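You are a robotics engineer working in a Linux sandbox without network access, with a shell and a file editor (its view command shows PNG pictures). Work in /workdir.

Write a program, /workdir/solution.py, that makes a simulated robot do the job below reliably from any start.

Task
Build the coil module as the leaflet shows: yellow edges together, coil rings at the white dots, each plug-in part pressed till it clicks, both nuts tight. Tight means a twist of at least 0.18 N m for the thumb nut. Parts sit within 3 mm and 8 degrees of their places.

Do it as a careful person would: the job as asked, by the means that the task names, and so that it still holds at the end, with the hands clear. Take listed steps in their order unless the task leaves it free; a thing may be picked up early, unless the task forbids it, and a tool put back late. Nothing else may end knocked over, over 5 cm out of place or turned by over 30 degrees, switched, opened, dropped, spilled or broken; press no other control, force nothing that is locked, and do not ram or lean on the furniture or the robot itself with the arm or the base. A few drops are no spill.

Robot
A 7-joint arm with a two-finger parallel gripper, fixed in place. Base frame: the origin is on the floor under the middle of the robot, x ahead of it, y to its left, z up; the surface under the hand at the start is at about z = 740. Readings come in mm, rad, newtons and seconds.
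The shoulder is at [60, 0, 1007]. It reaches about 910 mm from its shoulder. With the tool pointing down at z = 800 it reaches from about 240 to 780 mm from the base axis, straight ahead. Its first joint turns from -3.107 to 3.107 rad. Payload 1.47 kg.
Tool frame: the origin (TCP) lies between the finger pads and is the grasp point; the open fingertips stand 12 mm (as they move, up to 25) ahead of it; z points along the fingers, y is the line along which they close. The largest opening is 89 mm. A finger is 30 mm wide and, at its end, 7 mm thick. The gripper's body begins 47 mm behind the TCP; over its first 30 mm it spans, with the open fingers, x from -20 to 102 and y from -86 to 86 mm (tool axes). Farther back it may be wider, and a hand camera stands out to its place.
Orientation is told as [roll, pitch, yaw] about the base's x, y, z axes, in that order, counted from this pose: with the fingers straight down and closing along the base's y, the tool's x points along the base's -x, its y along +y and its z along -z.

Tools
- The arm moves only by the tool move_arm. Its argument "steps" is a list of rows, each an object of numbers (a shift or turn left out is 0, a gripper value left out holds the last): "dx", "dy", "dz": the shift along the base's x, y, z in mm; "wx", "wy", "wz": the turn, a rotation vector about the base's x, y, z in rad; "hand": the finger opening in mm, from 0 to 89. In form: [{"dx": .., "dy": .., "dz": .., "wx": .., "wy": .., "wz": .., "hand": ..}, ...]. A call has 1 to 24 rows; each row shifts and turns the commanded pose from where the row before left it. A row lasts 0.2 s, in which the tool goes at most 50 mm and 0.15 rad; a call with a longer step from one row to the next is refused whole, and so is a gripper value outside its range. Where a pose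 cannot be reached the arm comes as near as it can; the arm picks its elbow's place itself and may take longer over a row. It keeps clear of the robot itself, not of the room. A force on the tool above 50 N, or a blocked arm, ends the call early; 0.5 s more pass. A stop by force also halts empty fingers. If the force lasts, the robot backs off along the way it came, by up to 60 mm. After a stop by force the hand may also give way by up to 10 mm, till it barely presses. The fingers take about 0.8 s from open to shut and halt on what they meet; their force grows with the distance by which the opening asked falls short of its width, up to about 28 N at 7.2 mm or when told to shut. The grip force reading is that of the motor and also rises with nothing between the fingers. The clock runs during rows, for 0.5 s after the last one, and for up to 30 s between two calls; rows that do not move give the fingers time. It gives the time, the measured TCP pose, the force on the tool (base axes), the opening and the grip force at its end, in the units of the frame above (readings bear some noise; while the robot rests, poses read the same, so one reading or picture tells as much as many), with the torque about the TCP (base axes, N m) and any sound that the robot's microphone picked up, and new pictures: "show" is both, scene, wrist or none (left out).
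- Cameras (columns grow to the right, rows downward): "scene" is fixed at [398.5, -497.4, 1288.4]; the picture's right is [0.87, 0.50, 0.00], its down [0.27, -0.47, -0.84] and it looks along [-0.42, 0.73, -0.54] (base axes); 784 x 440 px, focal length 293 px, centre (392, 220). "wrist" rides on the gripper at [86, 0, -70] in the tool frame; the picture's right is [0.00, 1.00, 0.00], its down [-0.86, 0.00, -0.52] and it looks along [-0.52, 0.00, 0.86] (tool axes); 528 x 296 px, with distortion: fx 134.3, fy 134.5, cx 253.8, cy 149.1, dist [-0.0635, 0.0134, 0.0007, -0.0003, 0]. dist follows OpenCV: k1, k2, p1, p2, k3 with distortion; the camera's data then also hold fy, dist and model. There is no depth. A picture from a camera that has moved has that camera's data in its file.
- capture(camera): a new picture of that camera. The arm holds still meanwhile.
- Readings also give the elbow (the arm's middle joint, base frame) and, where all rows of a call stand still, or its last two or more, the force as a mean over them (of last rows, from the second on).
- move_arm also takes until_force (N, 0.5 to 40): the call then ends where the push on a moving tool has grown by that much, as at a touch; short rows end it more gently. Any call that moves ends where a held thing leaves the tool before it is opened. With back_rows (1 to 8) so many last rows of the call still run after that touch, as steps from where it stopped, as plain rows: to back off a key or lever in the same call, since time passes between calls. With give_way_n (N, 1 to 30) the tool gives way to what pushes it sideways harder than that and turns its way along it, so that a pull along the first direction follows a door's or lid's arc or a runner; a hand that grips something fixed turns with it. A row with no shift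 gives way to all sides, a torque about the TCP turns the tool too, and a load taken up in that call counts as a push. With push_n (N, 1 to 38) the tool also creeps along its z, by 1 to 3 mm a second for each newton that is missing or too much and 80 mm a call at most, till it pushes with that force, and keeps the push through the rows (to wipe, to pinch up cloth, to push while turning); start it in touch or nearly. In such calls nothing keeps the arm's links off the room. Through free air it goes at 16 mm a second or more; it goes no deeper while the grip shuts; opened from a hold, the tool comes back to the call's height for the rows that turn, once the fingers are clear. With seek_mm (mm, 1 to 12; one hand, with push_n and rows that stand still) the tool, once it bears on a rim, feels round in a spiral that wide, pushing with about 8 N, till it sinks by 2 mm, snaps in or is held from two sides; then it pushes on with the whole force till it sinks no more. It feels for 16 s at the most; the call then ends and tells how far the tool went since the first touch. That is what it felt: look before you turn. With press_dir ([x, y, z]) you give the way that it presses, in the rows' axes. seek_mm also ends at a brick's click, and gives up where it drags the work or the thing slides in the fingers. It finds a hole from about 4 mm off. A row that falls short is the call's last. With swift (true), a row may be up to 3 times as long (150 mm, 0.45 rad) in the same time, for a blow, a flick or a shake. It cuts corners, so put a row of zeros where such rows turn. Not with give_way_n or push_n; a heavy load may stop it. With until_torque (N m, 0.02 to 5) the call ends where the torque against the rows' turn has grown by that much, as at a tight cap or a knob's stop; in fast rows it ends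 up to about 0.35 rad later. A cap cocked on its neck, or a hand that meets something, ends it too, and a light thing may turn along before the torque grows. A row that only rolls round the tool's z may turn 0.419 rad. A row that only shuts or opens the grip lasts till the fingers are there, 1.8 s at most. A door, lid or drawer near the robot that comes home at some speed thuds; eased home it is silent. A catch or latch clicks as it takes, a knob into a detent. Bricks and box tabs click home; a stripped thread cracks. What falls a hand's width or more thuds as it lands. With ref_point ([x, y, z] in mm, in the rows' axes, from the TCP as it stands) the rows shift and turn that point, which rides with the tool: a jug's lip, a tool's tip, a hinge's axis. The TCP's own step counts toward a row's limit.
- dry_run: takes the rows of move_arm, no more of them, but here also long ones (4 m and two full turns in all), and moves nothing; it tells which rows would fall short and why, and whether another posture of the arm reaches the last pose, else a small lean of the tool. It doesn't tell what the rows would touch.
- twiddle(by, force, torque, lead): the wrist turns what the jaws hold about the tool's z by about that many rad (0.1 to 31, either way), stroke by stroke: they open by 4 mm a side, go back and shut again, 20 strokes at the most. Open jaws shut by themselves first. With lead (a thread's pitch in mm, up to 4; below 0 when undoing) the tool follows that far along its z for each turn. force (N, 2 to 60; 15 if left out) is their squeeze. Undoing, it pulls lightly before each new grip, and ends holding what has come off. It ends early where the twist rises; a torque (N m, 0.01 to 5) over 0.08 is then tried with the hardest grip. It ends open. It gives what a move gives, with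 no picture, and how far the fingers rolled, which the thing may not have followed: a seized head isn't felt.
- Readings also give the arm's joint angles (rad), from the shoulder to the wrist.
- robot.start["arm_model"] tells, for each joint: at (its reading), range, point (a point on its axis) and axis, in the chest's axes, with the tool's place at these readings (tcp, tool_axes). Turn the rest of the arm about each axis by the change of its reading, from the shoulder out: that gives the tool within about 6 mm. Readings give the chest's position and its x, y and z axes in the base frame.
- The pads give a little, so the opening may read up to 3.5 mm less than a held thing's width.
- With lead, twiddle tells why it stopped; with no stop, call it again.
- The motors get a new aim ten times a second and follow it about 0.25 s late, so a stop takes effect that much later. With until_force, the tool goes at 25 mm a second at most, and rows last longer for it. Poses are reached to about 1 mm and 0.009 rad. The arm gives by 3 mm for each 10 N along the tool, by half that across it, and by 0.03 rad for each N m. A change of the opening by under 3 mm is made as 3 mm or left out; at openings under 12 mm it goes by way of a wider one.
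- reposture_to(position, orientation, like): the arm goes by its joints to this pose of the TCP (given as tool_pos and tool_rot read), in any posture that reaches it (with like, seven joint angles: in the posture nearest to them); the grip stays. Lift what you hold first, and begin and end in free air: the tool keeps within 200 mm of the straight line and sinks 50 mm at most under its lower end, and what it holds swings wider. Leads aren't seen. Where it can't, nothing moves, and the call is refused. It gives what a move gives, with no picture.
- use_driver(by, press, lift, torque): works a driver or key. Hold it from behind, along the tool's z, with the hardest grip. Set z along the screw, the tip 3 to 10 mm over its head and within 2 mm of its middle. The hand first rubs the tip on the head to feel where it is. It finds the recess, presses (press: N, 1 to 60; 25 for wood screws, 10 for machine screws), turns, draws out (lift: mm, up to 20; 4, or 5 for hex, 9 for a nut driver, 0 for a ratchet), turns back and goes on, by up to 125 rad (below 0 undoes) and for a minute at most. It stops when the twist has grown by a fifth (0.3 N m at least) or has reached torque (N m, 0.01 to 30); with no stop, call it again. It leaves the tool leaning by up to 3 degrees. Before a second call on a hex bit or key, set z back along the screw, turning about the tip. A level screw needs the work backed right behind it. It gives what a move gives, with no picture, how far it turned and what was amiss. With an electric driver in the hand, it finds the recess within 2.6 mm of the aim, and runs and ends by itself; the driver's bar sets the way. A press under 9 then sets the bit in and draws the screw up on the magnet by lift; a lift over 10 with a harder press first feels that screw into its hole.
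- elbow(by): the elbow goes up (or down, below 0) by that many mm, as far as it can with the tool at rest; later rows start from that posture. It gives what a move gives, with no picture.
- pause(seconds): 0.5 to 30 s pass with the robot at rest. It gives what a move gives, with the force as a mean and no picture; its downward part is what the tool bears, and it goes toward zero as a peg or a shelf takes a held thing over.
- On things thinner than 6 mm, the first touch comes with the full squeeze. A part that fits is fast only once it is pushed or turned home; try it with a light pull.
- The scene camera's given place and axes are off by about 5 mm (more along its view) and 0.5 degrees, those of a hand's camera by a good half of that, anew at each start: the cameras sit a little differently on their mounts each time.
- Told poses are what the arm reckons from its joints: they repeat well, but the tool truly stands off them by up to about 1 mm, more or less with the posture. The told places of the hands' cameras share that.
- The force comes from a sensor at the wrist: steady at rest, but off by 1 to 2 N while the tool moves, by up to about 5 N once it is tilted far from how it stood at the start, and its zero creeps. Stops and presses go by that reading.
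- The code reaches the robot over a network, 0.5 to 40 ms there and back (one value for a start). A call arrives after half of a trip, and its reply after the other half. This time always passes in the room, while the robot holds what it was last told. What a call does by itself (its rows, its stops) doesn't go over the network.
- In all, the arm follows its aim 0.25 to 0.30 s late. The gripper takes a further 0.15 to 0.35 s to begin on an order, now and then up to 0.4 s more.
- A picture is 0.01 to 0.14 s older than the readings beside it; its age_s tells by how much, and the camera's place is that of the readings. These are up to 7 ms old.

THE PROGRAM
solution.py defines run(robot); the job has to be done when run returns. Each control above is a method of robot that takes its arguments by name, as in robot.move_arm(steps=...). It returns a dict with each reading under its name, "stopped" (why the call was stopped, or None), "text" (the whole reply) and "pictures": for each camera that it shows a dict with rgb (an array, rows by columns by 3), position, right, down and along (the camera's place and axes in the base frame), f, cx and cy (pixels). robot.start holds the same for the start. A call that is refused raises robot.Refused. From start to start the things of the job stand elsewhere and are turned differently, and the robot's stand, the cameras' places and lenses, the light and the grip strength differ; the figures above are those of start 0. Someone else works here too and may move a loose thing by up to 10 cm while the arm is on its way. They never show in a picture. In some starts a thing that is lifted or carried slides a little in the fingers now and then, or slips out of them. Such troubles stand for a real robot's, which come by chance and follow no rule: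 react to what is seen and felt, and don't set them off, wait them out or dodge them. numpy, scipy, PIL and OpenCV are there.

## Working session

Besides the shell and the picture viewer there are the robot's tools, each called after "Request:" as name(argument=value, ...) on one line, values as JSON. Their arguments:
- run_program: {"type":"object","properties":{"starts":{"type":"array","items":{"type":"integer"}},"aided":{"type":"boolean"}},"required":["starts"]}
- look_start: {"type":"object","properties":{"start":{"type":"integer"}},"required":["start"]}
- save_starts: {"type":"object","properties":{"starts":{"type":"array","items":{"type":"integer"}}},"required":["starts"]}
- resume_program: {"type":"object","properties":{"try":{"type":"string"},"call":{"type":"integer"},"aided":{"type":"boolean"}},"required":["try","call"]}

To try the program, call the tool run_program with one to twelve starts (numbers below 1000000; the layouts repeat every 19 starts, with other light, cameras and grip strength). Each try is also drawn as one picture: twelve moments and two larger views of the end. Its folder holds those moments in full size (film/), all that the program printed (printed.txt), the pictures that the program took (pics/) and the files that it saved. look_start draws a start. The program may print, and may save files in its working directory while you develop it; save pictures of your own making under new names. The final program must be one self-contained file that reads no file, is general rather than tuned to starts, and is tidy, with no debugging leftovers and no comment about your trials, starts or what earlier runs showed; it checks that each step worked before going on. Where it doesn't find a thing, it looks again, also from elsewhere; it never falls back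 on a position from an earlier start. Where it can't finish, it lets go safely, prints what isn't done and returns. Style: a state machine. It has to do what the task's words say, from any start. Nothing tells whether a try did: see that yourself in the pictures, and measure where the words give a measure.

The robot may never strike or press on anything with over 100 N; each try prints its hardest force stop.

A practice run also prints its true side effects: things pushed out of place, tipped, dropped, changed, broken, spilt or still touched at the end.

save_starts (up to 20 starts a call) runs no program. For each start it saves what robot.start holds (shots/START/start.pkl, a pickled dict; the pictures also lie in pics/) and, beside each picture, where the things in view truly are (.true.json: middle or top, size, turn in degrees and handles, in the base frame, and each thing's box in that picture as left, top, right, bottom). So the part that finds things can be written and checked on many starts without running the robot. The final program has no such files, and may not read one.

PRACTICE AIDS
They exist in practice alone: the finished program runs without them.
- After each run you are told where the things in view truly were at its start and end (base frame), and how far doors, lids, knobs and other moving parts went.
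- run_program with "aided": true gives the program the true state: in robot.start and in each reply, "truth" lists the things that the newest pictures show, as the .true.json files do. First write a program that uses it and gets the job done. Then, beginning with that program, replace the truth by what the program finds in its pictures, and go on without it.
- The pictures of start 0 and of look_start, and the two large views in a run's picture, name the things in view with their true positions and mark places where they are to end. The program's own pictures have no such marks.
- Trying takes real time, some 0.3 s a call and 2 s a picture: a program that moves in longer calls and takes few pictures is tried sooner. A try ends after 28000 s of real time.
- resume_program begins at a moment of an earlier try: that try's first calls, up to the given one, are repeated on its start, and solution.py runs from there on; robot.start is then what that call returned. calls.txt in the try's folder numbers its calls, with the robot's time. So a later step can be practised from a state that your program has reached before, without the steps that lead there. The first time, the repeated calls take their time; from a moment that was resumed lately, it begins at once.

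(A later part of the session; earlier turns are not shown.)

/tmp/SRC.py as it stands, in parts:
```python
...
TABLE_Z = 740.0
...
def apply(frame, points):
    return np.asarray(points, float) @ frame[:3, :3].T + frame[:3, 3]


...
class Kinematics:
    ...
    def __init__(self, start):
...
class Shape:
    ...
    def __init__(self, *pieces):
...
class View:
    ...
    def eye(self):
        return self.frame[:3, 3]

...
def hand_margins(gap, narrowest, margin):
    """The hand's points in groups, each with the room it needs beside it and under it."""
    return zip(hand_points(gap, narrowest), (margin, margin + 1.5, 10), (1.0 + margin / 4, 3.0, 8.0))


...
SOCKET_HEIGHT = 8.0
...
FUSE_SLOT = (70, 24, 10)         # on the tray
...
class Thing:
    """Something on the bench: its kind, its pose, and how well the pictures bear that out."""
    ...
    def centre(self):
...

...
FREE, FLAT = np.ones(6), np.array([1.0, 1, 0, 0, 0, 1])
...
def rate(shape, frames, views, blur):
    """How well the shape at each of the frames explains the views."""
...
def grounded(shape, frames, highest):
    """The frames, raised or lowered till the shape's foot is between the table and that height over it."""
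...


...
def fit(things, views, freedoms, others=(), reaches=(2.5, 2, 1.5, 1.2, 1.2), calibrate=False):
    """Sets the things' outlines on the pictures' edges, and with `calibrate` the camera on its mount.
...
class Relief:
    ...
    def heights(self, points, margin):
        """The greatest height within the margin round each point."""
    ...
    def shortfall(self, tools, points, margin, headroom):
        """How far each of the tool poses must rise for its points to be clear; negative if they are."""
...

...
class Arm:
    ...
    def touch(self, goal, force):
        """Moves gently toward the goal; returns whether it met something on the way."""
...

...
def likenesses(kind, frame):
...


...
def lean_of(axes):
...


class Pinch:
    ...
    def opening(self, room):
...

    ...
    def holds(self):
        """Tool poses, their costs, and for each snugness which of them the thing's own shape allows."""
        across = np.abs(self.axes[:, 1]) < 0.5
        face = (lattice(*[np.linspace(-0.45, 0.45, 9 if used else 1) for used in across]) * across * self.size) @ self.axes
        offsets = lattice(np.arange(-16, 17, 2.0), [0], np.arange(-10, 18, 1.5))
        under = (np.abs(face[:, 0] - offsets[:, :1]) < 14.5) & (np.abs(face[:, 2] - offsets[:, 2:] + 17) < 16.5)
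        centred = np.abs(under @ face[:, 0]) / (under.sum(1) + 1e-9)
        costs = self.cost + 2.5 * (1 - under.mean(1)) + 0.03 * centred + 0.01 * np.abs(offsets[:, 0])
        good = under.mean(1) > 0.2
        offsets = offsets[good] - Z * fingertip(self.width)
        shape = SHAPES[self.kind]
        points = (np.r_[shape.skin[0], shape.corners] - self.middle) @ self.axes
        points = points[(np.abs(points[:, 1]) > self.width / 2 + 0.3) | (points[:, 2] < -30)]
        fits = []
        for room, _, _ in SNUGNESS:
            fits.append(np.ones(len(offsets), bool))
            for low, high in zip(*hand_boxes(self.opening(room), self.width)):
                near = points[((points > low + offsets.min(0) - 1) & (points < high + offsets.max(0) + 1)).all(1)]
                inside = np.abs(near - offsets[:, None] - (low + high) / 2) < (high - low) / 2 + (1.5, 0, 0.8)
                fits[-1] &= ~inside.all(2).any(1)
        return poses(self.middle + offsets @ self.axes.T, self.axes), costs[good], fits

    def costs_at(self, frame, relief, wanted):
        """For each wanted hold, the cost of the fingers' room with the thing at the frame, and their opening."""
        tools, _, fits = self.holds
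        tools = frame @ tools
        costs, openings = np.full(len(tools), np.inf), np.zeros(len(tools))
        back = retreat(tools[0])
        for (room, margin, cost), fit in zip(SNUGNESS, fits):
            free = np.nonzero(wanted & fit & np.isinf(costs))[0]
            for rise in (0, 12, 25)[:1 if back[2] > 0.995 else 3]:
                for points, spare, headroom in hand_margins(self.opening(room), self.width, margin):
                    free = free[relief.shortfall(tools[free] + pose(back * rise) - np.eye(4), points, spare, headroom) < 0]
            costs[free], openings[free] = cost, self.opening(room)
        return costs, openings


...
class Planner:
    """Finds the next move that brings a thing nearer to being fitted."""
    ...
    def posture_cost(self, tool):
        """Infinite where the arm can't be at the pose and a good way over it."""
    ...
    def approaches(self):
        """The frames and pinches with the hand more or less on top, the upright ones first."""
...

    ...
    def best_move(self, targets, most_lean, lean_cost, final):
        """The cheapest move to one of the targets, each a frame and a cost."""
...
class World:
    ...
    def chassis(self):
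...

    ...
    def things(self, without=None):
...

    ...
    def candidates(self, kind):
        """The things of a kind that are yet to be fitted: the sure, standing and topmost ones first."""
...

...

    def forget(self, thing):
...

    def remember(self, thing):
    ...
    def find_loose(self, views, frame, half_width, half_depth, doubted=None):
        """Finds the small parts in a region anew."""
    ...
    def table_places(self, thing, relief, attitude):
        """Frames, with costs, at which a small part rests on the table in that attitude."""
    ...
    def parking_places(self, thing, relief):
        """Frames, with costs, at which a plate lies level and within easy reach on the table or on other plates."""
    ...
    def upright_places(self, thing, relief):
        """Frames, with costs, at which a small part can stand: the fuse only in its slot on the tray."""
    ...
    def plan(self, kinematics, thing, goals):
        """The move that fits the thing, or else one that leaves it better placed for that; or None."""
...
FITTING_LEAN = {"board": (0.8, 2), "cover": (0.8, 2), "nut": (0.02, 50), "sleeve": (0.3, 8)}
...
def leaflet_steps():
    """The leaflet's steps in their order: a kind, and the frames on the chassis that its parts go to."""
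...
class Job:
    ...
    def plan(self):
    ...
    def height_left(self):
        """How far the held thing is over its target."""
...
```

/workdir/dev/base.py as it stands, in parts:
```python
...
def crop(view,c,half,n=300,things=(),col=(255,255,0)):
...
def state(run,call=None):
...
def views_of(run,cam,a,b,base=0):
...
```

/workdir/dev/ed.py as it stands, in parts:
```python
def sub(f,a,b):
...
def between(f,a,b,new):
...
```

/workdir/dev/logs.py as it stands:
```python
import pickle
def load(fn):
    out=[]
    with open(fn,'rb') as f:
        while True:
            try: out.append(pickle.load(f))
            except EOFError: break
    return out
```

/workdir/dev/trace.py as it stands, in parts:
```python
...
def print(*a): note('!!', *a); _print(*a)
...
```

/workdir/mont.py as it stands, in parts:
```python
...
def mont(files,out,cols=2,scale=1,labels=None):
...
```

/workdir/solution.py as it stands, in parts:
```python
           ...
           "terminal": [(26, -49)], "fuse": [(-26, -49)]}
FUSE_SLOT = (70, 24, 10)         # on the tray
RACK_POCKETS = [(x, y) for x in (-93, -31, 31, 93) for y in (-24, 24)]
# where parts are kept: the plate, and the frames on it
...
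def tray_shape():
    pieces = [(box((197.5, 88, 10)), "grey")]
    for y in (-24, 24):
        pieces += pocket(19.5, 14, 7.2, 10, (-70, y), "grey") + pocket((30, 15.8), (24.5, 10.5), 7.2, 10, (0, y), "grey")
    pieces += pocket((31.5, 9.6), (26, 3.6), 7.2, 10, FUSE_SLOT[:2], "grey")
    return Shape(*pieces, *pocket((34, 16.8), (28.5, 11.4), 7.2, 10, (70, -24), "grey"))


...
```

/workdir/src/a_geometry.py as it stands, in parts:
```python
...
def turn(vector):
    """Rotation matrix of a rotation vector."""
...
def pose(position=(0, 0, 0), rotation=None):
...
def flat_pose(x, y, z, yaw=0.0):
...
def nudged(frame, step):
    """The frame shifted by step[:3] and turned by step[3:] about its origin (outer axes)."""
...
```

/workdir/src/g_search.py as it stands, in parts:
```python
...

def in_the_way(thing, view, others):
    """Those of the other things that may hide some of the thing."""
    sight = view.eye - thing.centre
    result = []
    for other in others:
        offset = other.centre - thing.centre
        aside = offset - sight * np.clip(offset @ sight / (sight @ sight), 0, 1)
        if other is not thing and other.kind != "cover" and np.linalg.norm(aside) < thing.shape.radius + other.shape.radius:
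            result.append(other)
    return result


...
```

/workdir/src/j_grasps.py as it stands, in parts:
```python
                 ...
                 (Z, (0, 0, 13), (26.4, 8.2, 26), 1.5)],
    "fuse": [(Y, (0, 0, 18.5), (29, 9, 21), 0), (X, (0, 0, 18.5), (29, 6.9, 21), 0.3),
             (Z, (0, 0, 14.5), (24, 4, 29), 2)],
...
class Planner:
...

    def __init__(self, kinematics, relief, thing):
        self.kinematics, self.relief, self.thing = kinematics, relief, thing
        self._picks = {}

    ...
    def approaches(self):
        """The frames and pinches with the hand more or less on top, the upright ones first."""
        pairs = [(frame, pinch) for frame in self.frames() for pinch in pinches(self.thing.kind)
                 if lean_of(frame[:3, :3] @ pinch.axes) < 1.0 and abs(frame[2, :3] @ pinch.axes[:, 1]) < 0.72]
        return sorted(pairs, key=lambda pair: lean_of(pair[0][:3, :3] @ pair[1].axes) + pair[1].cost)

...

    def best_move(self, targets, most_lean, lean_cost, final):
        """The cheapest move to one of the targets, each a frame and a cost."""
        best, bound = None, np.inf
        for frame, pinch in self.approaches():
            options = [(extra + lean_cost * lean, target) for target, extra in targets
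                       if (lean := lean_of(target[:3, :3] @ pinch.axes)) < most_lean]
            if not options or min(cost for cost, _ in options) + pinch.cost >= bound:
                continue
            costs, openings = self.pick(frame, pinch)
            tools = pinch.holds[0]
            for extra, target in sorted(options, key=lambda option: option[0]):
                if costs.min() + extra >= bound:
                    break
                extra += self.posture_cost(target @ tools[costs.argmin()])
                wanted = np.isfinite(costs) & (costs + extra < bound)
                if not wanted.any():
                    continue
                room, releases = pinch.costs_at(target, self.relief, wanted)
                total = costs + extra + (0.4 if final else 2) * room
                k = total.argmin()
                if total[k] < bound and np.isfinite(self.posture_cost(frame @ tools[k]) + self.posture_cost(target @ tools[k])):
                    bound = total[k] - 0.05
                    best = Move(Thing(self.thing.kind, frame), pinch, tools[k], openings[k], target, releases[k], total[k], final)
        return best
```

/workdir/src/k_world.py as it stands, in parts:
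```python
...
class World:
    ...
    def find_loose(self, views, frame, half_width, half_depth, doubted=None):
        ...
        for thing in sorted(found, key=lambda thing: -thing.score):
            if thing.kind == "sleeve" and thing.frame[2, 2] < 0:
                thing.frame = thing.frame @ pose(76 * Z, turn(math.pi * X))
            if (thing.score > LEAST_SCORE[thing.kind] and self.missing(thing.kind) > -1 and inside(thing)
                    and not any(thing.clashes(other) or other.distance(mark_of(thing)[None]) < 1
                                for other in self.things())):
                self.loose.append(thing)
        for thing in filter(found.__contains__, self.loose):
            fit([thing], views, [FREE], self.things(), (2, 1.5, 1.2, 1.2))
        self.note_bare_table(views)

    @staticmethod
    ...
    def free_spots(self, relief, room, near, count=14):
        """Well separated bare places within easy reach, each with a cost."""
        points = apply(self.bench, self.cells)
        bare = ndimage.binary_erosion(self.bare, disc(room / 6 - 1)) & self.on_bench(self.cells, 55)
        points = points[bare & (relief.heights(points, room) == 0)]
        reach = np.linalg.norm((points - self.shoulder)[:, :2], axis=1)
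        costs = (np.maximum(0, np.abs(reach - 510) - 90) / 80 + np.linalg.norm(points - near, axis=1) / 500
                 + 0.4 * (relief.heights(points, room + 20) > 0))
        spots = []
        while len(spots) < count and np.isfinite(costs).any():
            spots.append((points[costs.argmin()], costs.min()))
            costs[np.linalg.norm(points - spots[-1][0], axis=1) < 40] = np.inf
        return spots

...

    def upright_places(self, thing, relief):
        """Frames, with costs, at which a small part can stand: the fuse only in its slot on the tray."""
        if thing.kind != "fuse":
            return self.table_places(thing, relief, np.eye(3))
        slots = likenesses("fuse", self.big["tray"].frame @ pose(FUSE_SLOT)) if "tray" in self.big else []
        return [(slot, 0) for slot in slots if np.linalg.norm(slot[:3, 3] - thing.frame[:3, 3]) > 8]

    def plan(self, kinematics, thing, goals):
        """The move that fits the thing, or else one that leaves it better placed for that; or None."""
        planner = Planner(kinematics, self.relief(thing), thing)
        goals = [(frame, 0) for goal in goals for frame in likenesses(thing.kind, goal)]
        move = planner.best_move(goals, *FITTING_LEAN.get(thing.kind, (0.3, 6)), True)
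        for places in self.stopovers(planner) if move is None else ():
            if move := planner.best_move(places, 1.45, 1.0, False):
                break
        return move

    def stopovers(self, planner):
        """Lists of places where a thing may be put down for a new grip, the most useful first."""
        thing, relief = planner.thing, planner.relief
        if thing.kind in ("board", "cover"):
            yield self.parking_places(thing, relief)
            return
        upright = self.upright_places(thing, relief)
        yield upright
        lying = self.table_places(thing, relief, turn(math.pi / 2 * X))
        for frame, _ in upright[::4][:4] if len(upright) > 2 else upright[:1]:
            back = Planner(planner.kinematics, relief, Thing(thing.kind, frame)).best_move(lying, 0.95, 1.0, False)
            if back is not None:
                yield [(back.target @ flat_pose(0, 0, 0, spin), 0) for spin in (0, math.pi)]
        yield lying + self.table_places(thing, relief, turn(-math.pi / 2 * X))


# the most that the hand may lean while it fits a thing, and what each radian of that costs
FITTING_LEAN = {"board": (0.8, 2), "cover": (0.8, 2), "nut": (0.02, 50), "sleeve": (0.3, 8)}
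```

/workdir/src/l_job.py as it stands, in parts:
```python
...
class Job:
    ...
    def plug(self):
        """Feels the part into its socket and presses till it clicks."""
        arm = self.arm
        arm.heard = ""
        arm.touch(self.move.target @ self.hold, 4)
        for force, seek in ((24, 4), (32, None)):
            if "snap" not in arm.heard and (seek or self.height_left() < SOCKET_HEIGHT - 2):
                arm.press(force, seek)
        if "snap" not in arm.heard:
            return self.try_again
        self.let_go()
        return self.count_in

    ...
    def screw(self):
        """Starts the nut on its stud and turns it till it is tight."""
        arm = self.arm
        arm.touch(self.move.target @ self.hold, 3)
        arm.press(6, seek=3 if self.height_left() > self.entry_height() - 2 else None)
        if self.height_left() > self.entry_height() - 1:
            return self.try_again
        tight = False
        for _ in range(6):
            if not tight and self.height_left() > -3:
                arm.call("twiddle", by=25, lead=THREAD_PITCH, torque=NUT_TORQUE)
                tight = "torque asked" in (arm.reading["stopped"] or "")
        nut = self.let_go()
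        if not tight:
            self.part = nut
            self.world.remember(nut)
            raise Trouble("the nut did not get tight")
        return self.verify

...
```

```bash
cd /workdir; cat dev/base.py | head -80; cat src/c_shapes.py | sed -n 1,127p
```

```text
import sys,os,json,glob,pickle,time
os.chdir('/workdir');sys.path[:0]=['/workdir','/workdir/dev']
def source(upto='z'):
    return '\n\n'.join(open(f).read() for f in sorted(glob.glob('src/*.py')) if os.path.basename(f)[0]<=upto)
_src=source(os.environ.get('UPTO','z'));open('/tmp/SRC%d.py'%os.getpid(),'w').write(_src);os.replace('/tmp/SRC%d.py'%os.getpid(),'/tmp/SRC.py')
exec(compile(_src,'/tmp/SRC.py','exec'),globals())
from mosaic import survey as old_survey,pictures
def survey(n):
    fn=[f for f in glob.glob('runs/0*_start%d/log.pkl'%n) if f.split('/')[1][:3] in('015','016')]
    return pictures(fn[0]) if fn else old_survey(n)
from mont import mont
from logs import load
TRUTH=json.load(open('dev/truth.json'))
def truth(n,name): return [t for t in TRUTH[str(n%19)] if t['name']==name]
np.set_printoptions(precision=2,suppress=True,linewidth=170)
COL={'coil':(255,0,255),'board':(255,0,0),'chassis':(255,0,0)}
def crop(view,c,half,n=300,things=(),col=(255,255,0)):
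    c=np.array(c,float);d=unit(c-view.eye);ex=unit(view.frame[:3,0]-d*(d@view.frame[:3,0]));ey=np.cross(d,ex)
    g=(np.arange(n)+.5)/n*2*half-half
    im=sample(view.image,view.project(c+g[None,:,None]*ex+g[:,None,None]*ey),cv2.INTER_CUBIC)
    im=np.ascontiguousarray(np.clip(im,0,255).astype(np.uint8))
    for t in things:
        P=apply(t.frame,t.shape.outline(apply(inverse(t.frame),view.eye),half/n*(8 if n<500 else 12))[0])-view.eye
        P=P*(np.linalg.norm(c-view.eye)/(P@d))[:,None]
        for u,v in zip((P@ex+half)/2/half*n,(P@ey+half)/2/half*n):
            if 0<=u<n and 0<=v<n: im[int(v),int(u)]=COL.get(t.kind,col)
    return im
def overlay(view,things,k=2):
    im=np.clip(cv2.resize(view.image*(.5+.5*view.clear[...,None]),None,fx=k,fy=k,interpolation=cv2.INTER_CUBIC),0,255).astype(np.uint8)
    for t in things:
        P=apply(t.frame,t.shape.outline(apply(inverse(t.frame),view.eye),2.5)[0])
        for u,v in (view.project(P)+.5)*k:
            if 0<=u<im.shape[1] and 0<=v<im.shape[0]: im[int(v),int(u)]=COL.get(t.kind,(255,255,0))
    return im
def top(view,frame,z,w,h,res,grid=10,at=(0,0)):
    xs=np.arange(-w/2,w/2,res)+res/2+at[0];ys=-(np.arange(-h/2,h/2,res)+res/2)+at[1]
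    P=np.stack(np.broadcast_arrays(xs[None],ys[:,None],z),-1)
    im=np.ascontiguousarray(np.clip(sample(view.image,view.project(apply(frame,P)),cv2.INTER_CUBIC),0,255).astype(np.uint8))
    if grid:
        for x in range(-500,500,grid):
            for y in range(-500,500,grid):
                u,v=int((x-at[0]+w/2)/res),int((h/2-y+at[1])/res)
                if 0<=u<im.shape[1] and 0<=v<im.shape[0]: cv2.circle(im,(u,v),2 if x%50==0 and y%50==0 else 0,(255,0,0),-1)
    return im
def tool_of(r): return pose(r['tool_pos'],Rotation.from_euler('xyz',r['tool_rot']).as_matrix()@np.diag([-1.,1,-1]))
def xview(p,cam):
    v=View(p,cam);v.tool=tool_of(p['reading']);v.gap=p['reading']['finger_gap']
    v.cover([apply(v.tool,c) for c in box_corners(*hand_boxes(v.gap))[:12] if c[:,2].min()>-90]);v.clear[v.source[...,1]>245]=0
    return v
def show(f): return '%s yaw %.2f z-axis %s'%(f[:3,3],np.degrees(heading(f[:3,0])),np.round(f[:2,2]*57.3,1))
def cam11():
    c=Camera();c.mount=pickle.load(open('dev/mount11b.pkl','rb'));return c
def stock(n):
    B,hw,m,T=pickle.load(open('dev/stock%d.pkl'%n,'rb'));st,pics=survey(n);cam=Camera();cam.mount=m
    return st,B,hw,[Thing(*t) for t in T],[xview(p,cam) for p in pics]
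import zlib
def state(run,call=None):
    fs=sorted(glob.glob('runs/%s/state_*.pkl'%run));f=[x for x in fs if call is None or int(x[-8:-4])<=call][-1]
    S=pickle.loads(zlib.decompress(open(f,'rb').read()))
    kin=Kinematics.__new__(Kinematics);kin.__dict__.update(S['kin']);cam=Camera();cam.mount,cam.table=S['mount'],S['table']
    w=World.__new__(World);w.__dict__.update(S['world']);size=np.array(Relief.SIZE)//4
    w.cells=(lattice(*map(np.arange,size),[0])*4*Relief.CELL+Relief.CORNER).reshape(*size,3)
    w.big={k:Thing(*t) for k,t in w.big.items()};w.loose=[Thing(*t) for t in w.loose]
    return kin,cam,w
def views_of(run,cam,a,b,base=0):
    out=[]
    for p in pictures('runs/%s/log.pkl'%run)[1]:
        if a<=p['call']+base<=b: v=xview(p,cam);v.call=p['call']+base;v.truth=p['truth'];out.append(v)
    return out
# ---------------------------------------------------------------- shapes made of convex pieces

PAINTS = ("table", "grey", "dark", "black", "white", "blue", "green", "yellow", "orange", "red")


def box(size, bottom=0.0, at=(0, 0)):
    corners = np.array(list(itertools.product((-0.5, 0.5), (-0.5, 0.5), (0, 1))))
    return corners * size + (at[0], at[1], bottom)


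def drum(diameter, height, bottom=0.0, at=(0, 0), sides=16, top=None):
    angles = np.arange(sides) * 2 * math.pi / sides
    rim = np.c_[np.cos(angles), np.sin(angles), 0 * angles] * 0.5 / math.cos(math.pi / sides / 1.7)
    return np.r_[rim * diameter, rim * (top or diameter) + Z * height] + (at[0], at[1], bottom)


def oval_ring(thickness, width, height, bottom, x):
    """Hull of an oval wire ring that stands in the y-z plane."""
    points = []
    for swell in np.radians([-90, -55, -20, 20, 55, 90]):
        radius = (width - thickness + thickness * math.cos(swell)) / 2
        for angle in np.radians(np.arange(0, 181, 30)):
            reach = (height - width) / 2 + radius * math.sin(angle)
            points += [(x + thickness / 2 * math.sin(swell), radius * math.cos(angle),
                        bottom + height / 2 + side * reach) for side in (-1, 1)]
    return np.array(points)


def spread_picks(weights, count):
    """Indices of `count` items, evenly spread and as frequent as their weights."""
    total = np.cumsum(weights)
    return np.searchsorted(total, (np.arange(count) + 0.5) / count * total[-1])


class Shape:
    """Convex pieces, each a set of corners with the name of its paint."""

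    def __init__(self, *pieces):
        self.pieces = [corners for corners, _ in pieces]
        self.paints = np.array([PAINTS.index(paint) if paint else -1 for _, paint in pieces])
        self.corners = np.concatenate(self.pieces)
        planes, edges, sides, owners, first = [], [], [], [], 0
        self.hulls = [ConvexHull(corners) for corners in self.pieces]
        for index, hull in enumerate(self.hulls):
            planes.append(np.unique(hull.equations.round(5), axis=0))
            for face, triangle in enumerate(hull.simplices):
                for opposite, other in enumerate(hull.neighbors[face]):
                    normals = hull.equations[[face, other], :3]
                    if face < other and normals[0] @ normals[1] < 0.9995:
                        edges.append(np.delete(triangle, opposite) + first)
                        sides.append(normals)
                        owners.append(index)
            first += len(hull.points)
        self.edges, self.sides, self.owners = np.array(edges), np.array(sides), np.array(owners)
        self.creased = (self.sides[:, 0] * self.sides[:, 1]).sum(1) < 0.5
        self.planes = np.concatenate(planes)
        self.first_planes = np.cumsum([0] + [len(group) for group in planes[:-1]])
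        self.extremes = self.corners[ConvexHull(self.corners).vertices]
        self.middle = (self.corners.min(0) + self.corners.max(0)) / 2
        self.radius = np.linalg.norm(self.corners - self.middle, axis=1).max()
        self.probe_count = 24 if self.radius < 60 else 60
        self._sketches = {}

    def distance(self, points):
        """About how far outside the shape the points lie; negative inside."""
        outside = points @ self.planes[:, :3].T + self.planes[:, 3]
        return np.maximum.reduceat(outside, self.first_planes, axis=1).min(1)

    def hides(self, points, eye, pieces=None):
        """Which of the points the shape, or its first pieces, hide from the eye (all in its frame)."""
        outside = points @ self.planes[:, :3].T + self.planes[:, 3] + 0.12
        rate = (eye - points) @ self.planes[:, :3].T
        crossing = -outside / np.where(np.abs(rate) < 1e-9, 1e-9, rate)
        enter = np.maximum.reduceat(np.where(rate <= -1e-9, crossing, 0.0), self.first_planes, axis=1)
        leave = np.minimum.reduceat(np.where(rate > -1e-9, crossing, 1.0), self.first_planes, axis=1)
        return (np.maximum(enter, 0.0) < np.minimum(leave, 1.0))[:, :pieces].any(1)

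    def outline(self, eye, spacing):
        """Evenly spread points on the edges that the eye sees, their directions and pieces."""
        start, end = self.corners[self.edges.T]
        sight = unit(eye - start)
        facing = (self.sides * sight[:, None]).sum(2)
        drawn = (facing[:, 0] * facing[:, 1] < 0) | (self.creased & (facing.min(1) > 0.15))
        lengths = np.linalg.norm(np.cross(end - start, sight), axis=1) * drawn
        total = np.cumsum(lengths)
        stations = np.arange(spacing / 2, total[-1], spacing)
        edge = np.searchsorted(total, stations)
        points = end[edge] + (start - end)[edge] * ((total[edge] - stations) / lengths[edge])[:, None]
        seen = ~self.hides(points, eye)
        return points[seen], unit(end - start)[edge[seen]], self.owners[edge[seen]]

    def skin(self):
        """Points spread evenly over the pieces' faces, their normals and paints."""
        triangles = np.concatenate([hull.points[hull.simplices] for hull in self.hulls])
        normals = np.concatenate([hull.equations[:, :3] for hull in self.hulls])
        paints = np.repeat(self.paints, [len(hull.simplices) for hull in self.hulls])
        spans = triangles[:, 1:] - triangles[:, :1]
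        face = spread_picks(np.linalg.norm(np.cross(spans[:, 0], spans[:, 1]), axis=1), 25 * self.probe_count)
        shares = np.random.default_rng(0).dirichlet(np.ones(3), len(face))
        return np.einsum("ni,nij->nj", shares, triangles[face]), normals[face], paints[face]

    def _sketch(self, toward):
        """Probes on the paint, just beside the shape, on its edges and a step along those."""
        count, eye = self.probe_count, self.middle + toward * (160 + self.radius)
        points, normals, paints = self.skin
        facing = np.maximum((normals * unit(eye - points)).sum(1) - 0.2, 0)
        facing[facing > 0] *= ~self.hides(points[facing > 0], eye)
        shown = np.bincount(paints + 1, facing)[paints + 1]
        on = spread_picks(facing * (paints >= 0) / np.sqrt(shown + 1e-9), count)
        edge, along, owners = self.outline(eye, self.radius / 14)
        aside = unit(np.cross(along, eye - edge)) * (2 + self.radius / 50)
        beside, beside_paints = np.r_[edge + aside, edge - aside], np.tile(self.paints[owners], 2)
        empty = ~self.hides(2 * beside - eye, eye)
        off = spread_picks(empty * (beside_paints >= 0) + 1e-9, count)
        lined = spread_picks(np.ones(len(edge)), 2 * count)
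        probes = np.r_[points[on], beside[off], edge[lined], edge[lined] + along[lined]]
        return probes.astype(np.float32), np.r_[paints[on], beside_paints[off]]

    def sketches(self, towards):
        """The probes and their paints for each of many lines of sight."""
        cells = np.round(towards * 3).astype(int)
        _, first, back = np.unique(cells @ (1, 8, 64), return_index=True, return_inverse=True)
        cells = [tuple(cell) for cell in cells[first]]
        for cell in set(cells) - set(self._sketches):
            self._sketches[cell] = self._sketch(unit(cell))
        return [np.array(part)[back] for part in zip(*map(self._sketches.get, cells))]
```

```bash
cd /workdir; export OMP_NUM_THREADS=1; cat > dev/x.py <<'E'
from base import *
kin,cam,w=state('020_start0',28)
ims=[]
V=views_of('020_start0',cam,53,66)
for v in V: ims.append(crop(v,(677.4,4.3,744.4),26,260))
kin,cam,w=state('020_start0',120)
V=views_of('020_start0',cam,104,120)
c=apply(w.chassis.frame,(-26,-49,21+16))
for v in V[:3]: ims.append(crop(v,c,40,260))
kin,cam,w=state('020_start3',28)
for v in views_of('020_start3',cam,80,92)[:4]: ims.append(crop(v,(656.2,1.4,743.1),26,260))
mont(ims,'v/a.png',4)
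E
python dev/x.py
```

```text
(no output)
```

View /workdir/v/a.png

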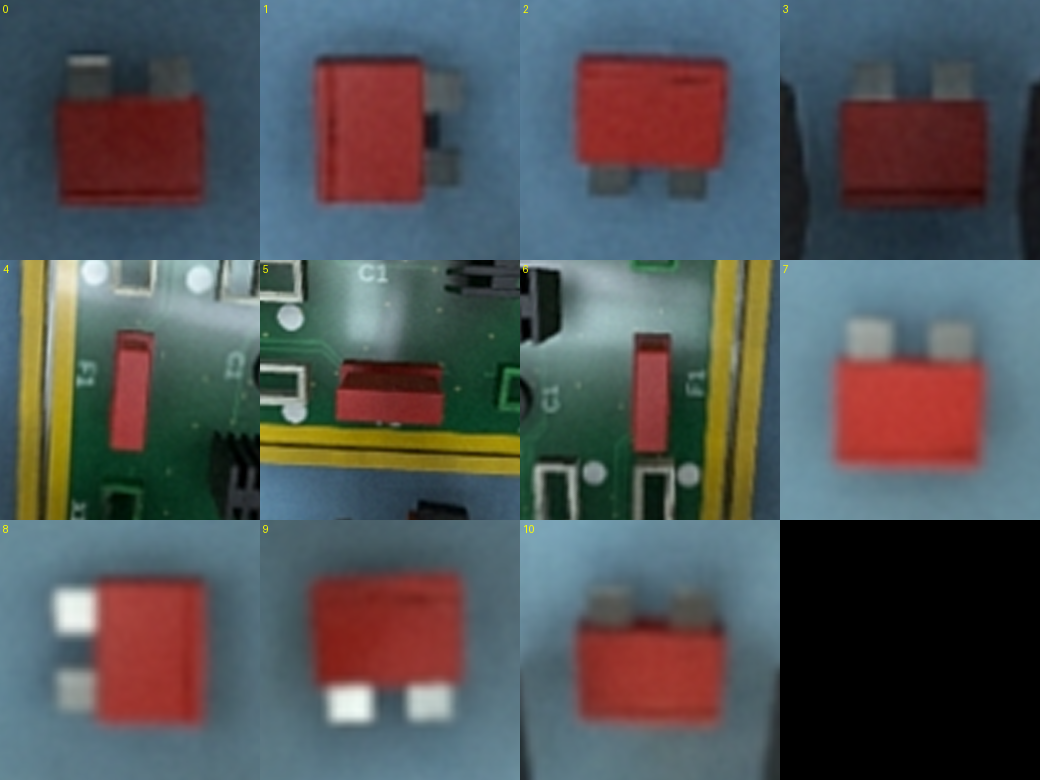

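```bash
cd /workdir/dev; cat ed.py; cat > /tmp/e.py <<'E'
from ed import *
sub('g_search','''def in_the_way(thing''','''def lay_flat(thing, views, others):
    """Lets a thing on the table rest on a face of its own, if the views allow that."""
    shape, hull = thing.shape, ConvexHull(thing.shape.extremes)
    normals = hull.equations[:, :3] @ thing.frame[:3, :3].T
    spans = hull.points[hull.simplices[:, 1:]] - hull.points[hull.simplices[:, :1]]
    areas = np.linalg.norm(np.cross(spans[:, 0], spans[:, 1]), axis=1) * (normals[:, 2] < -0.98)
    frame = nudged(thing.frame @ pose(shape.middle), np.r_[0, 0, 0, np.cross(Z, normals[areas.argmax()])]) @ pose(-shape.middle)
    flat = Thing(thing.kind, grounded(shape, frame[None], 0)[0])
    if areas.any() and np.linalg.norm(flat.centre - thing.centre) < 2.5:
        fit([flat], views, [FLAT], others, (1.5, 1.2))
        scores = rate(shape, np.array([thing.frame, flat.frame]), views, 0.8)
        if scores[1] > scores[0] - 0.04:
            thing.frame = flat.frame


def in_the_way(thing''')
sub('k_world','''            fit([thing], views, [FREE], self.things(), (2, 1.5, 1.2, 1.2))
''','''            fit([thing], views, [FREE], self.things(), (2, 1.5, 1.2, 1.2))
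            lay_flat(thing, views, self.things(thing))
''')
between('k_world','    def upright_places','# the most that','''    def plan(self, kinematics, thing, goals):
        """The move that fits the thing, or else one that leaves it better placed for that; or None."""
        planner = Planner(kinematics, self.relief(thing), thing)
        goals = [(frame, 0) for goal in goals for frame in likenesses(thing.kind, goal)]
        move = planner.best_move(goals, *FITTING_LEAN.get(thing.kind, (0.3, 6)), final=True)
        for places in self.stopovers(planner, goals) if move is None else ():
            if move := planner.best_move(places, 1.45, 0.6):
                break
        return move

    def stopovers(self, planner, goals):
        """Lists of places where a thing may be put down for a new grip, the most useful first."""
        thing, relief = planner.thing, planner.relief
        if thing.kind in ("board", "cover"):
            yield self.parking_places(thing, relief)
            return
        lying = self.table_places(thing, relief, turn(math.pi / 2 * X))
        if thing.kind != "fuse":            # which cannot stand, and goes into its socket as it was picked up
            upright = self.table_places(thing, relief, np.eye(3))
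            yield upright
            goals = upright[::4][:4]
        for frame, _ in goals:
            back = Planner(planner.kinematics, relief, Thing(thing.kind, frame), 0.93).best_move(lying, 0.93, 2)
            if back is not None:
                yield [(back.target @ flat_pose(0, 0, 0, spin), 0) for spin in (0, math.pi)]
        yield lying + self.table_places(thing, relief, turn(-math.pi / 2 * X))


''')
sub('k_world','''FITTING_LEAN = {"board": (0.8, 2), "cover": (0.8, 2), "nut"''','''FITTING_LEAN = {"board": (0.8, 2), "cover": (0.8, 2), "fuse": (0.97, 2), "nut"''')
sub('k_world','''                 + 0.4 * (relief.heights(points, room + 20) > 0))''','''                 + 0.4 * (relief.heights(points, room + 20) > 0) + 0.5 * (np.linalg.norm(points - near, axis=1) < 30))''')
sub('j_grasps','''    def __init__(self, kinematics, relief, thing):
        self.kinematics, self.relief, self.thing = kinematics, relief, thing''','''    def __init__(self, kinematics, relief, thing, most_lean=1.05):
        self.kinematics, self.relief, self.thing, self.most_lean = kinematics, relief, thing, most_lean''')
sub('j_grasps','pinch.axes) < 1.0 and','pinch.axes) < self.most_lean and')
sub('j_grasps','most_lean, lean_cost, final):','most_lean, lean_cost, final=False):')
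sub('j_grasps','''[(Y, (0, 0, 18.5), (29, 9, 21), 0), (X, (0, 0, 18.5), (29, 6.9, 21), 0.3),''','''[(X, (0, 0, 18.5), (29, 6.9, 21), 0), (Y, (0, 0, 18.5), (29, 9, 21), 0.5),''')
sub('f_models','FUSE_SLOT = (70, 24, 10)         # on the tray\n','')
sub('f_models','FUSE_SLOT[:2]','(70, 24)')
sub('l_job','''        arm.touch(self.move.target @ self.hold, 4)
        for force, seek in ((24, 4), (32, None)):
            if "snap" not in arm.heard and (seek or self.height_left() < SOCKET_HEIGHT - 2):
''','''        arm.touch(self.move.target @ self.hold, 3)
        presses = ((10, None), (20, None), (26, 3)) if self.move.thing.kind == "fuse" else ((24, 4), (32, None))
        for force, seek in presses:
            if "snap" not in arm.heard and (force < 30 or self.height_left() < SOCKET_HEIGHT - 2):
''')
E
python /tmp/e.py 2>&1 | tail; grep -n "def nudged" -A6 ../src/a_geometry.py
```

```text
def sub(f,a,b):
    f='/workdir/'+f
    s=open(f).read(); assert s.count(a)==1,(f,s.count(a),a); open(f,'w').write(s.replace(a,b))
def between(f,a,b,new):
    f='/workdir/'+f
    s=open(f).read(); assert s.count(a)==1,(f,s.count(a),a); i=s.index(a); j=s.index(b,i+1) if b else len(s); open(f,'w').write(s[:i]+new+s[j:])
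Traceback (most recent call last):
  File "/tmp/e.py", line 1, in <module>
    from ed import *
ModuleNotFoundError: No module named 'ed'
87:def nudged(frame, step):
88-    """The frame shifted by step[:3] and turned by step[3:] about its origin (outer axes)."""
89-    return pose(frame[:3, 3] + step[:3], turn(step[3:]) @ frame[:3, :3])
90-
91-
92-def difference(goal, frame):
93-    """The step with which nudged() takes frame to goal."""
```

```bash
cd /workdir/dev; cat > ed.py <<'E'
import os
def _f(f): return '/workdir/'+f if '.' in f else '/workdir/src/'+f+'.py'
def sub(f,a,b):
    f=_f(f)
    s=open(f).read(); assert s.count(a)==1,(f,s.count(a),a); open(f,'w').write(s.replace(a,b))
def between(f,a,b,new):
    f=_f(f)
    s=open(f).read(); assert s.count(a)==1,(f,s.count(a),a); i=s.index(a); j=s.index(b,i+1) if b else len(s); open(f,'w').write(s[:i]+new+s[j:])
E
cp -r ../src ../old/src_$(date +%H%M); cp /tmp/e.py e.py; python e.py 2>&1 | tail -3; cd ..; export OMP_NUM_THREADS=1; cat > dev/x.py <<'E'
from base import *
for run,c,a,b in (('020_start0',28,53,66),('020_start3',28,80,92),('020_start3',28,28,45),('020_start11',28,52,64),('020_start2',28,94,104)):
    kin,cam,w=state(run,c)
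    V=views_of(run,cam,a,b)[:3]
    p=np.mean([v.eye for v in V],0)*(1,1,0)+744*Z
    w.loose=[t for t in w.loose if t.kind!='fuse']
    t0=time.time();w.find_loose(V,pose((*p[:2],TABLE_Z),w.bench[:3,:3]),135,135)
    print(run,'%.0fs'%(time.time()-t0),[(t.kind[:3],round(float(np.degrees(np.arccos(t.frame[2,2]))),1),round(t.centre[2]-740,1)) for t in w.loose if np.linalg.norm(t.centre-p)<130 and t.frame[2,2]<.99])
    f=w.candidates('fuse')[0];t0=time.time()
    for i in range(3):
        m=w.plan(kin,f,[w.chassis.frame@pose((-26,-49,21))])
        if m is None: print('none');break
        print('   ',m.final,m.pinch.width,m.opening,m.release,round(np.degrees(lean_of(m.thing.frame@m.hold))),round(np.degrees(lean_of(m.target@m.hold))),round(m.cost,1),m.target[:3,3],m.hold[:3,3],'%.0fs'%(time.time()-t0))
        if m.final: break
        w.forget(f);f=Thing('fuse',m.target,1);w.remember(f)
E
python dev/x.py 2>&1 | sed 's/np.float64//g'
```

```text
020_start0 3s [('fus', 86.5, (3.8)), ('cap', 90.0, (8.8)), ('cap', 90.0, (8.8)), ('rel', 90.0, (6.0))]
    False 29.0 37.0 41.0 3 0 1.8 [685.5  -14.13 744.5 ] [ 0.   23.22 22.5 ] 26s
    False 29.0 41.0 41.0 0 0 1.1 [677.02  19.81 744.5 ] [ 0.   23.22 18.5 ] 49s
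    False 29.0 41.0 41.0 0 0 1.2 [685.5  -14.13 744.5 ] [ 0.   23.22 18.5 ] 74s
020_start3 1s [('fus', 86.6, (3.3))]
    False 29.0 41.0 41.0 3 0 1.5 [635.11 -35.16 744.5 ] [  0.   -24.72  18.5 ] 39s
    True 29.0 41.0 41.0 60 30 3.4 [381.29 433.13 761.  ] [  0.   -22.99  30.31] 40s
020_start3 1s [('rel', 91.8, (14.0)), ('fus', 86.8, (13.9))]
    True 29.0 34.0 41.0 57 30 5.1 [381.29 433.13 761.  ] [  0.   -22.75  33.91] 1s
020_start11 1s [('fus', 86.6, (3.8)), ('ter', 91.3, (6.9))]
    False 29.0 37.0 41.0 3 0 1.4 [653.58 -84.23 744.5 ] [  0.   -23.22  22.5 ] 16s
    False 29.0 41.0 41.0 0 0 0.9 [ 632.36 -105.44  744.5 ] [  0.   -23.22  18.5 ] 32s
    False 29.0 41.0 41.0 0 0 0.9 [ 636.61 -135.14  744.5 ] [  0.   -23.22  18.5 ] 47s
020_start2 1s [('rel', 87.1, (5.3)), ('fus', 86.5, (3.8)), ('rel', 90.5, (17.1))]
    True 29.0 34.0 41.0 57 30 4.8 [395.53 422.93 761.  ] [ 0.   22.75 33.91] 1s
```

```bash
cd /workdir; export OMP_NUM_THREADS=1; cat src/b_kinematics.py | sed -n 15,86p; cat > dev/x.py <<'E'
from base import *
for run,c in (('020_start0',28),('020_start11',28)):
    kin,cam,w=state(run,c)
    w.loose=[t for t in w.loose if t.kind!='fuse']
    g=w.chassis.frame@pose((-26,-49,21));R=w.relief();P=Planner(kin,R,Thing('fuse',g),1.0)
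    print(run,np.linalg.norm((g[:3,3]-kin.shoulder)[:2]))
    for frame,p in P.approaches():
        if p.width<28 or abs(p.axes[0,1])<.9: continue
        l=np.degrees(lean_of(frame[:3,:3]@p.axes))
        if l<25: continue
        tools,costs,_=p.holds
        pc=P.posture_cost(frame@tools[costs.argmin()]);room,op=p.costs_at(frame,R,np.full(len(tools),True))
        print('  lean %.0f from %s cam %s posture %.1f room %.1f'%(l,'front' if p.axes[1,2]>0 else 'back','up' if p.axes[2,0]>0 else 'low',pc,(room+costs).min()))
E
python dev/x.py 2>&1 | sed 's/np.float64//g'
```

```text
            points.append(apply(frame, point))
            back = turn(-unit(axis) * reading)
            frame = frame @ pose(point - back @ point, back)
        self.shoulder = points[1]
        self.upper = points[3] - points[1]
        self.fore = points[5] - points[3]
        self.hand = apply(frame, chest + model["tcp"]) - points[5]
        self.tool_axes = np.round(frame[:3, :3] @ np.array(model["tool_axes"]).T)

    def links(self, joints):
        """Frames of the upper arm, forearm, wrist and tool."""
        frame, result = pose(self.shoulder), []
        offsets = {3: self.upper, 4: self.fore, 6: self.hand}
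        for index, (axis, angle) in enumerate(zip(self.AXES, joints)):
            if index in offsets:
                result.append(frame)
                frame = frame @ pose(offsets[index])
            frame = frame @ pose(rotation=turn(axis * angle))
        return result + [frame @ pose(rotation=self.tool_axes)]

    def forward(self, joints):
        return self.links(joints)[-1]

    def _for_last_joint(self, tool, last):
        axes = tool[:3, :3] @ self.tool_axes.T
        cos, sin = np.cos(last)[:, None], np.sin(last)[:, None]
        wrist_x = cos * axes[:, 0] - sin * axes[:, 1]
        wrist_y = sin * axes[:, 0] + cos * axes[:, 1]
        wrist = tool[:3, 3] - self.hand[0] * wrist_x - self.hand[2] * axes[:, 2] - self.shoulder
        upper, fore = np.linalg.norm(self.upper), np.linalg.norm(self.fore)
        span = np.linalg.norm(wrist, axis=1)
        bend = np.arccos(np.clip((span ** 2 - upper ** 2 - fore ** 2) / (2 * upper * fore), -1, 1))
        slope = np.arctan2(np.hypot(wrist[:, 0], wrist[:, 1]), wrist[:, 2])
        slope -= np.arctan2(fore * np.sin(bend), upper + fore * np.cos(bend))
        first = np.arctan2(wrist[:, 1], wrist[:, 0])
        second = slope - math.atan2(self.upper[0], self.upper[2])
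        pitch = slope + bend - math.atan2(self.fore[0], self.fore[2])
        fore_z = np.c_[np.cos(first) * np.sin(pitch), np.sin(first) * np.sin(pitch), np.cos(pitch)]
        fore_y = np.c_[-np.sin(first), np.cos(first), 0 * first]
        fore_x = np.c_[np.cos(first) * np.cos(pitch), np.sin(first) * np.cos(pitch), -np.sin(pitch)]
        fifth = np.arctan2(-(fore_x * wrist_y).sum(1), (fore_y * wrist_y).sum(1))
        sixth = np.arctan2(-(fore_z * wrist_x).sum(1), fore_z @ axes[:, 2])
        joints = np.c_[first, second, 0 * first, pitch - second, fifth, sixth, last]
        return joints, (fore_z * wrist_y).sum(1), upper + fore - span

    def postures(self, tool, spare=4.0):
        """All joint sets that reach the tool pose with `spare` mm of stretch left."""
        last = np.linspace(-2.85, 2.85, 96)
        misfit = self._for_last_joint(tool, last)[1]
        index = np.nonzero(misfit[:-1] * misfit[1:] <= 0)[0]
        share = misfit[index] / (misfit[index] - misfit[index + 1] + 1e-12)
        joints, _, slack = self._for_last_joint(tool, last[index] + share * (last[1] - last[0]))
        inside = (joints > self.limits[:, 0] + 0.15) & (joints < self.limits[:, 1] - 0.15)
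        return joints[inside.all(1) & (slack > spare) & (np.abs(joints[:, 4]) < 2.0)]

    @staticmethod
    def awkwardness(joints):
        """0 for an easy posture; grows near a straight wrist, a stretched arm or a joint's end."""
        return (4.0 * max(0.0, 0.5 - abs(joints[5])) + 0.5 * (joints[5] < 0)
                + 3.0 * max(0.0, 0.85 - joints[3]) + 3.0 * max(0.0, joints[3] - 2.6)
                + 1.5 * max(0.0, abs(joints[6]) - 2.3) + 1.0 * max(0.0, abs(joints[4]) - 1.2))

    def solve(self, tool, near=None, spare=4.0):
        """The easiest posture for a tool pose (or the one nearest to `near`), or None."""
        options = self.postures(tool, spare)
        if not len(options):
            return None
        if near is None:
            return min(options, key=self.awkwardness)
        return min(options, key=lambda joints: np.abs(joints - near).max())


020_start0 531.6717356580257
  lean 30 from back cam low posture 0.0 room 0.7
  lean 30 from back cam up posture inf room 0.7
  lean 30 from front cam up posture 1.9 room 0.7
  lean 30 from front cam low posture inf room inf
  lean 37 from back cam low posture 0.2 room 0.7
  lean 37 from back cam up posture inf room 0.7
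  lean 38 from front cam up posture 1.6 room 0.7
  lean 38 from front cam low posture inf room inf
  lean 45 from back cam low posture inf room 1.1
  lean 45 from back cam up posture inf room 0.7
  lean 45 from front cam up posture 0.7 room 0.7
  lean 45 from front cam low posture inf room inf
  lean 52 from back cam low posture inf room inf
  lean 52 from back cam up posture inf room 1.1
  lean 53 from front cam up posture 0.6 room 0.8
  lean 53 from front cam low posture inf room inf
020_start11 489.1886908690065
  lean 30 from front cam up posture inf room 0.7
  lean 30 from front cam low posture inf room 0.7
  lean 30 from back cam low posture 0.0 room 0.7
  lean 30 from back cam up posture inf room 0.7
  lean 37 from front cam up posture 1.6 room 0.7
  lean 37 from front cam low posture inf room 0.7
  lean 38 from back cam low posture 0.0 room 0.7
  lean 38 from back cam up posture inf room 0.7
  lean 45 from front cam up posture 1.0 room 0.7
  lean 45 from front cam low posture inf room 1.0
  lean 45 from back cam low posture 0.0 room 1.1
  lean 45 from back cam up posture inf room 0.7
  lean 52 from front cam up posture 1.1 room 1.4
  lean 52 from front cam low posture inf room inf
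  lean 53 from back cam low posture inf room inf
  lean 53 from back cam up posture inf room 1.1
```

```bash
cd /workdir/dev; cat > e.py <<'E'
from ed import *
sub('j_grasps','under.mean(1) > 0.2','under.mean(1) > 0.14')
sub('j_grasps','''            for rise in (0, 12, 25)[:1 if back[2] > 0.995 else 3]:
                for points, spare, headroom in hand_margins(self.opening(room), self.width, margin):
                    free = free[relief.shortfall(tools[free] + pose(back * rise) - np.eye(4), points, spare, headroom) < 0]
''','''            for stride, rise in ((13, 0), (1, 0), (1, 12), (1, 25))[:2 if back[2] > 0.995 else 4]:
                for points, *spare in hand_margins(self.opening(room), self.width, margin) if len(free) else ():
                    free = free[relief.shortfall(tools[free] + pose(back * rise) - np.eye(4), points[::stride], *spare) < 0]
''')
E
python e.py; cd ..; export OMP_NUM_THREADS=1; cat > dev/x.py <<'E'
from base import *
for run,c,a,b in (('020_start0',28,53,66),('020_start3',28,80,92),('020_start3',28,28,45),('020_start11',28,52,64),('020_start2',28,94,104)):
    kin,cam,w=state(run,c)
    V=views_of(run,cam,a,b)[:3]
    p=np.mean([v.eye for v in V],0)*(1,1,0)+744*Z
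    w.loose=[t for t in w.loose if t.kind!='fuse']
    t0=time.time();w.find_loose(V,pose((*p[:2],TABLE_Z),w.bench[:3,:3]),135,135)
    print(run)
    for k,pl in leaflet_steps()[1:5]: w.fitted+=[(k,q) for q in pl]
    f=w.candidates('fuse')[0];t0=time.time()
    for i in range(3):
        m=w.plan(kin,f,[w.chassis.frame@pose((-26,-49,21))])
        if m is None: print('none');break
        print('   ',m.final,m.pinch.width,m.opening,m.release,round(np.degrees(lean_of(m.thing.frame@m.hold))),round(np.degrees(lean_of(m.target@m.hold))),round(m.cost,1),m.target[:3,3],m.hold[:3,3],'%.0fs'%(time.time()-t0))
        if m.final: break
        w.forget(f);f=Thing('fuse',m.target,1);w.remember(f)
E
python dev/x.py 2>&1 | sed 's/np.float64//g'
```

```text
020_start0
    False 29.0 37.0 41.0 3 0 1.8 [685.5  -14.13 744.5 ] [ 0.   23.22 22.5 ] 3s
    False 29.0 41.0 41.0 0 0 1.1 [677.02  19.81 744.5 ] [ 0.   23.22 18.5 ] 6s
    False 29.0 41.0 41.0 0 0 1.2 [685.5  -14.13 744.5 ] [ 0.   23.22 18.5 ] 9s
020_start3
    True 29.0 37.0 34.0 57 30 6.5 [381.29 433.13 761.  ] [  0.   -23.5   35.21] 0s
020_start3
    True 29.0 41.0 34.0 57 30 6.3 [381.29 433.13 761.  ] [  0.   -23.5   35.21] 0s
020_start11
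    False 29.0 37.0 41.0 3 0 1.4 [653.58 -84.23 744.5 ] [  0.   -23.22  22.5 ] 2s
    False 29.0 41.0 41.0 0 0 0.9 [ 632.36 -105.44  744.5 ] [  0.   -23.22  18.5 ] 5s
    False 29.0 41.0 41.0 0 0 0.9 [ 636.61 -135.14  744.5 ] [  0.   -23.22  18.5 ] 8s
020_start2
    False 29.0 37.0 41.0 3 0 1.5 [661.85   0.01 744.5 ] [ 0.   23.22 22.5 ] 3s
    False 29.0 41.0 41.0 0 0 0.9 [657.61  29.71 744.5 ] [ 0.   23.22 18.5 ] 6s
    False 29.0 41.0 41.0 0 0 0.9 [636.39   8.5  744.5 ] [ 0.   23.22 18.5 ] 9s
```

```bash
cd /workdir/dev; cat > e.py <<'E'
from ed import *
sub('k_world','''        if thing.kind != "fuse":            # which cannot stand, and goes into its socket as it was picked up
            upright = self.table_places(thing, relief, np.eye(3))
            yield upright
            goals = upright[::4][:4]
        for frame, _ in goals:
''','''        upright = self.upright_places(thing, relief)
        yield upright
        for frame, _ in upright[::max(1, len(upright) // 5)]:
''')
sub('k_world','self.stopovers(planner, goals)','self.stopovers(planner)')
sub('k_world','def stopovers(self, planner, goals)','def stopovers(self, planner)')
sub('k_world','''    def plan(self, kinematics''','''    def upright_places(self, thing, relief):
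        """Frames, with costs, at which a small part can stand: the fuse only in its slot on the tray."""
        if thing.kind != "fuse":
            return self.table_places(thing, relief, np.eye(3))
        slots = likenesses("fuse", self.big["tray"].frame @ pose(FUSE_SLOT)) if "tray" in self.big else []
        return [(slot, 0) for slot in slots if np.linalg.norm(slot[:3, 3] - thing.frame[:3, 3]) > 8]

    def plan(self, kinematics''')
sub('k_world',' "fuse": (0.97, 2),','')
sub('j_grasps','''[(X, (0, 0, 18.5), (29, 6.9, 21), 0), (Y, (0, 0, 18.5), (29, 9, 21), 0.5),''','''[(Y, (0, 0, 18.5), (29, 9, 21), 0), (X, (0, 0, 18.5), (29, 6.9, 21), 0),''')
sub('f_models','RACK_POCKETS = ','FUSE_SLOT = (70, 24, 10)         # on the tray\nRACK_POCKETS = ')
sub('f_models','(70, 24), "grey")','FUSE_SLOT[:2], "grey")')
E
python e.py; cd ..; export OMP_NUM_THREADS=1; sed -i 's/range(3)/range(4)/' dev/x.py; python dev/x.py 2>&1 | sed 's/np.float64//g'
```

```text
020_start0
    False 29.0 41.0 41.0 57 30 2.5 [599.26  82.56 750.  ] [ 0.   23.5  35.21] 1s
    True 9.0 21.0 21.0 0 0 0.6 [402.35 406.8  761.  ] [ 4.    0.   35.82] 1s
020_start3
    False 29.0 41.0 41.0 34 53 3.4 [625.02  88.61 750.  ] [  0.   -26.84  31.53] 1s
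    True 9.0 21.0 21.0 0 0 0.6 [381.29 433.13 761.  ] [ 2.    0.   35.82] 1s
020_start3
    False 29.0 41.0 41.0 34 53 3.4 [625.02  88.61 750.  ] [  0.   -26.87  29.03] 1s
    True 9.0 21.0 21.0 0 0 0.6 [381.29 433.13 761.  ] [ 2.    0.   35.82] 1s
020_start11
    False 29.0 41.0 41.0 49 38 3.2 [563.3   47.08 750.  ] [  0.   -24.81  34.41] 1s
    True 9.0 21.0 21.0 0 0 0.6 [361.83 385.03 761.  ] [ 4.    0.   35.82] 1s
020_start2
    False 29.0 41.0 41.0 57 30 2.6 [597.8   81.76 750.  ] [ 0.   23.5  35.21] 1s
    True 9.0 21.0 21.0 0 0 1.1 [395.53 422.93 761.  ] [-0.    0.   41.82] 1s
```

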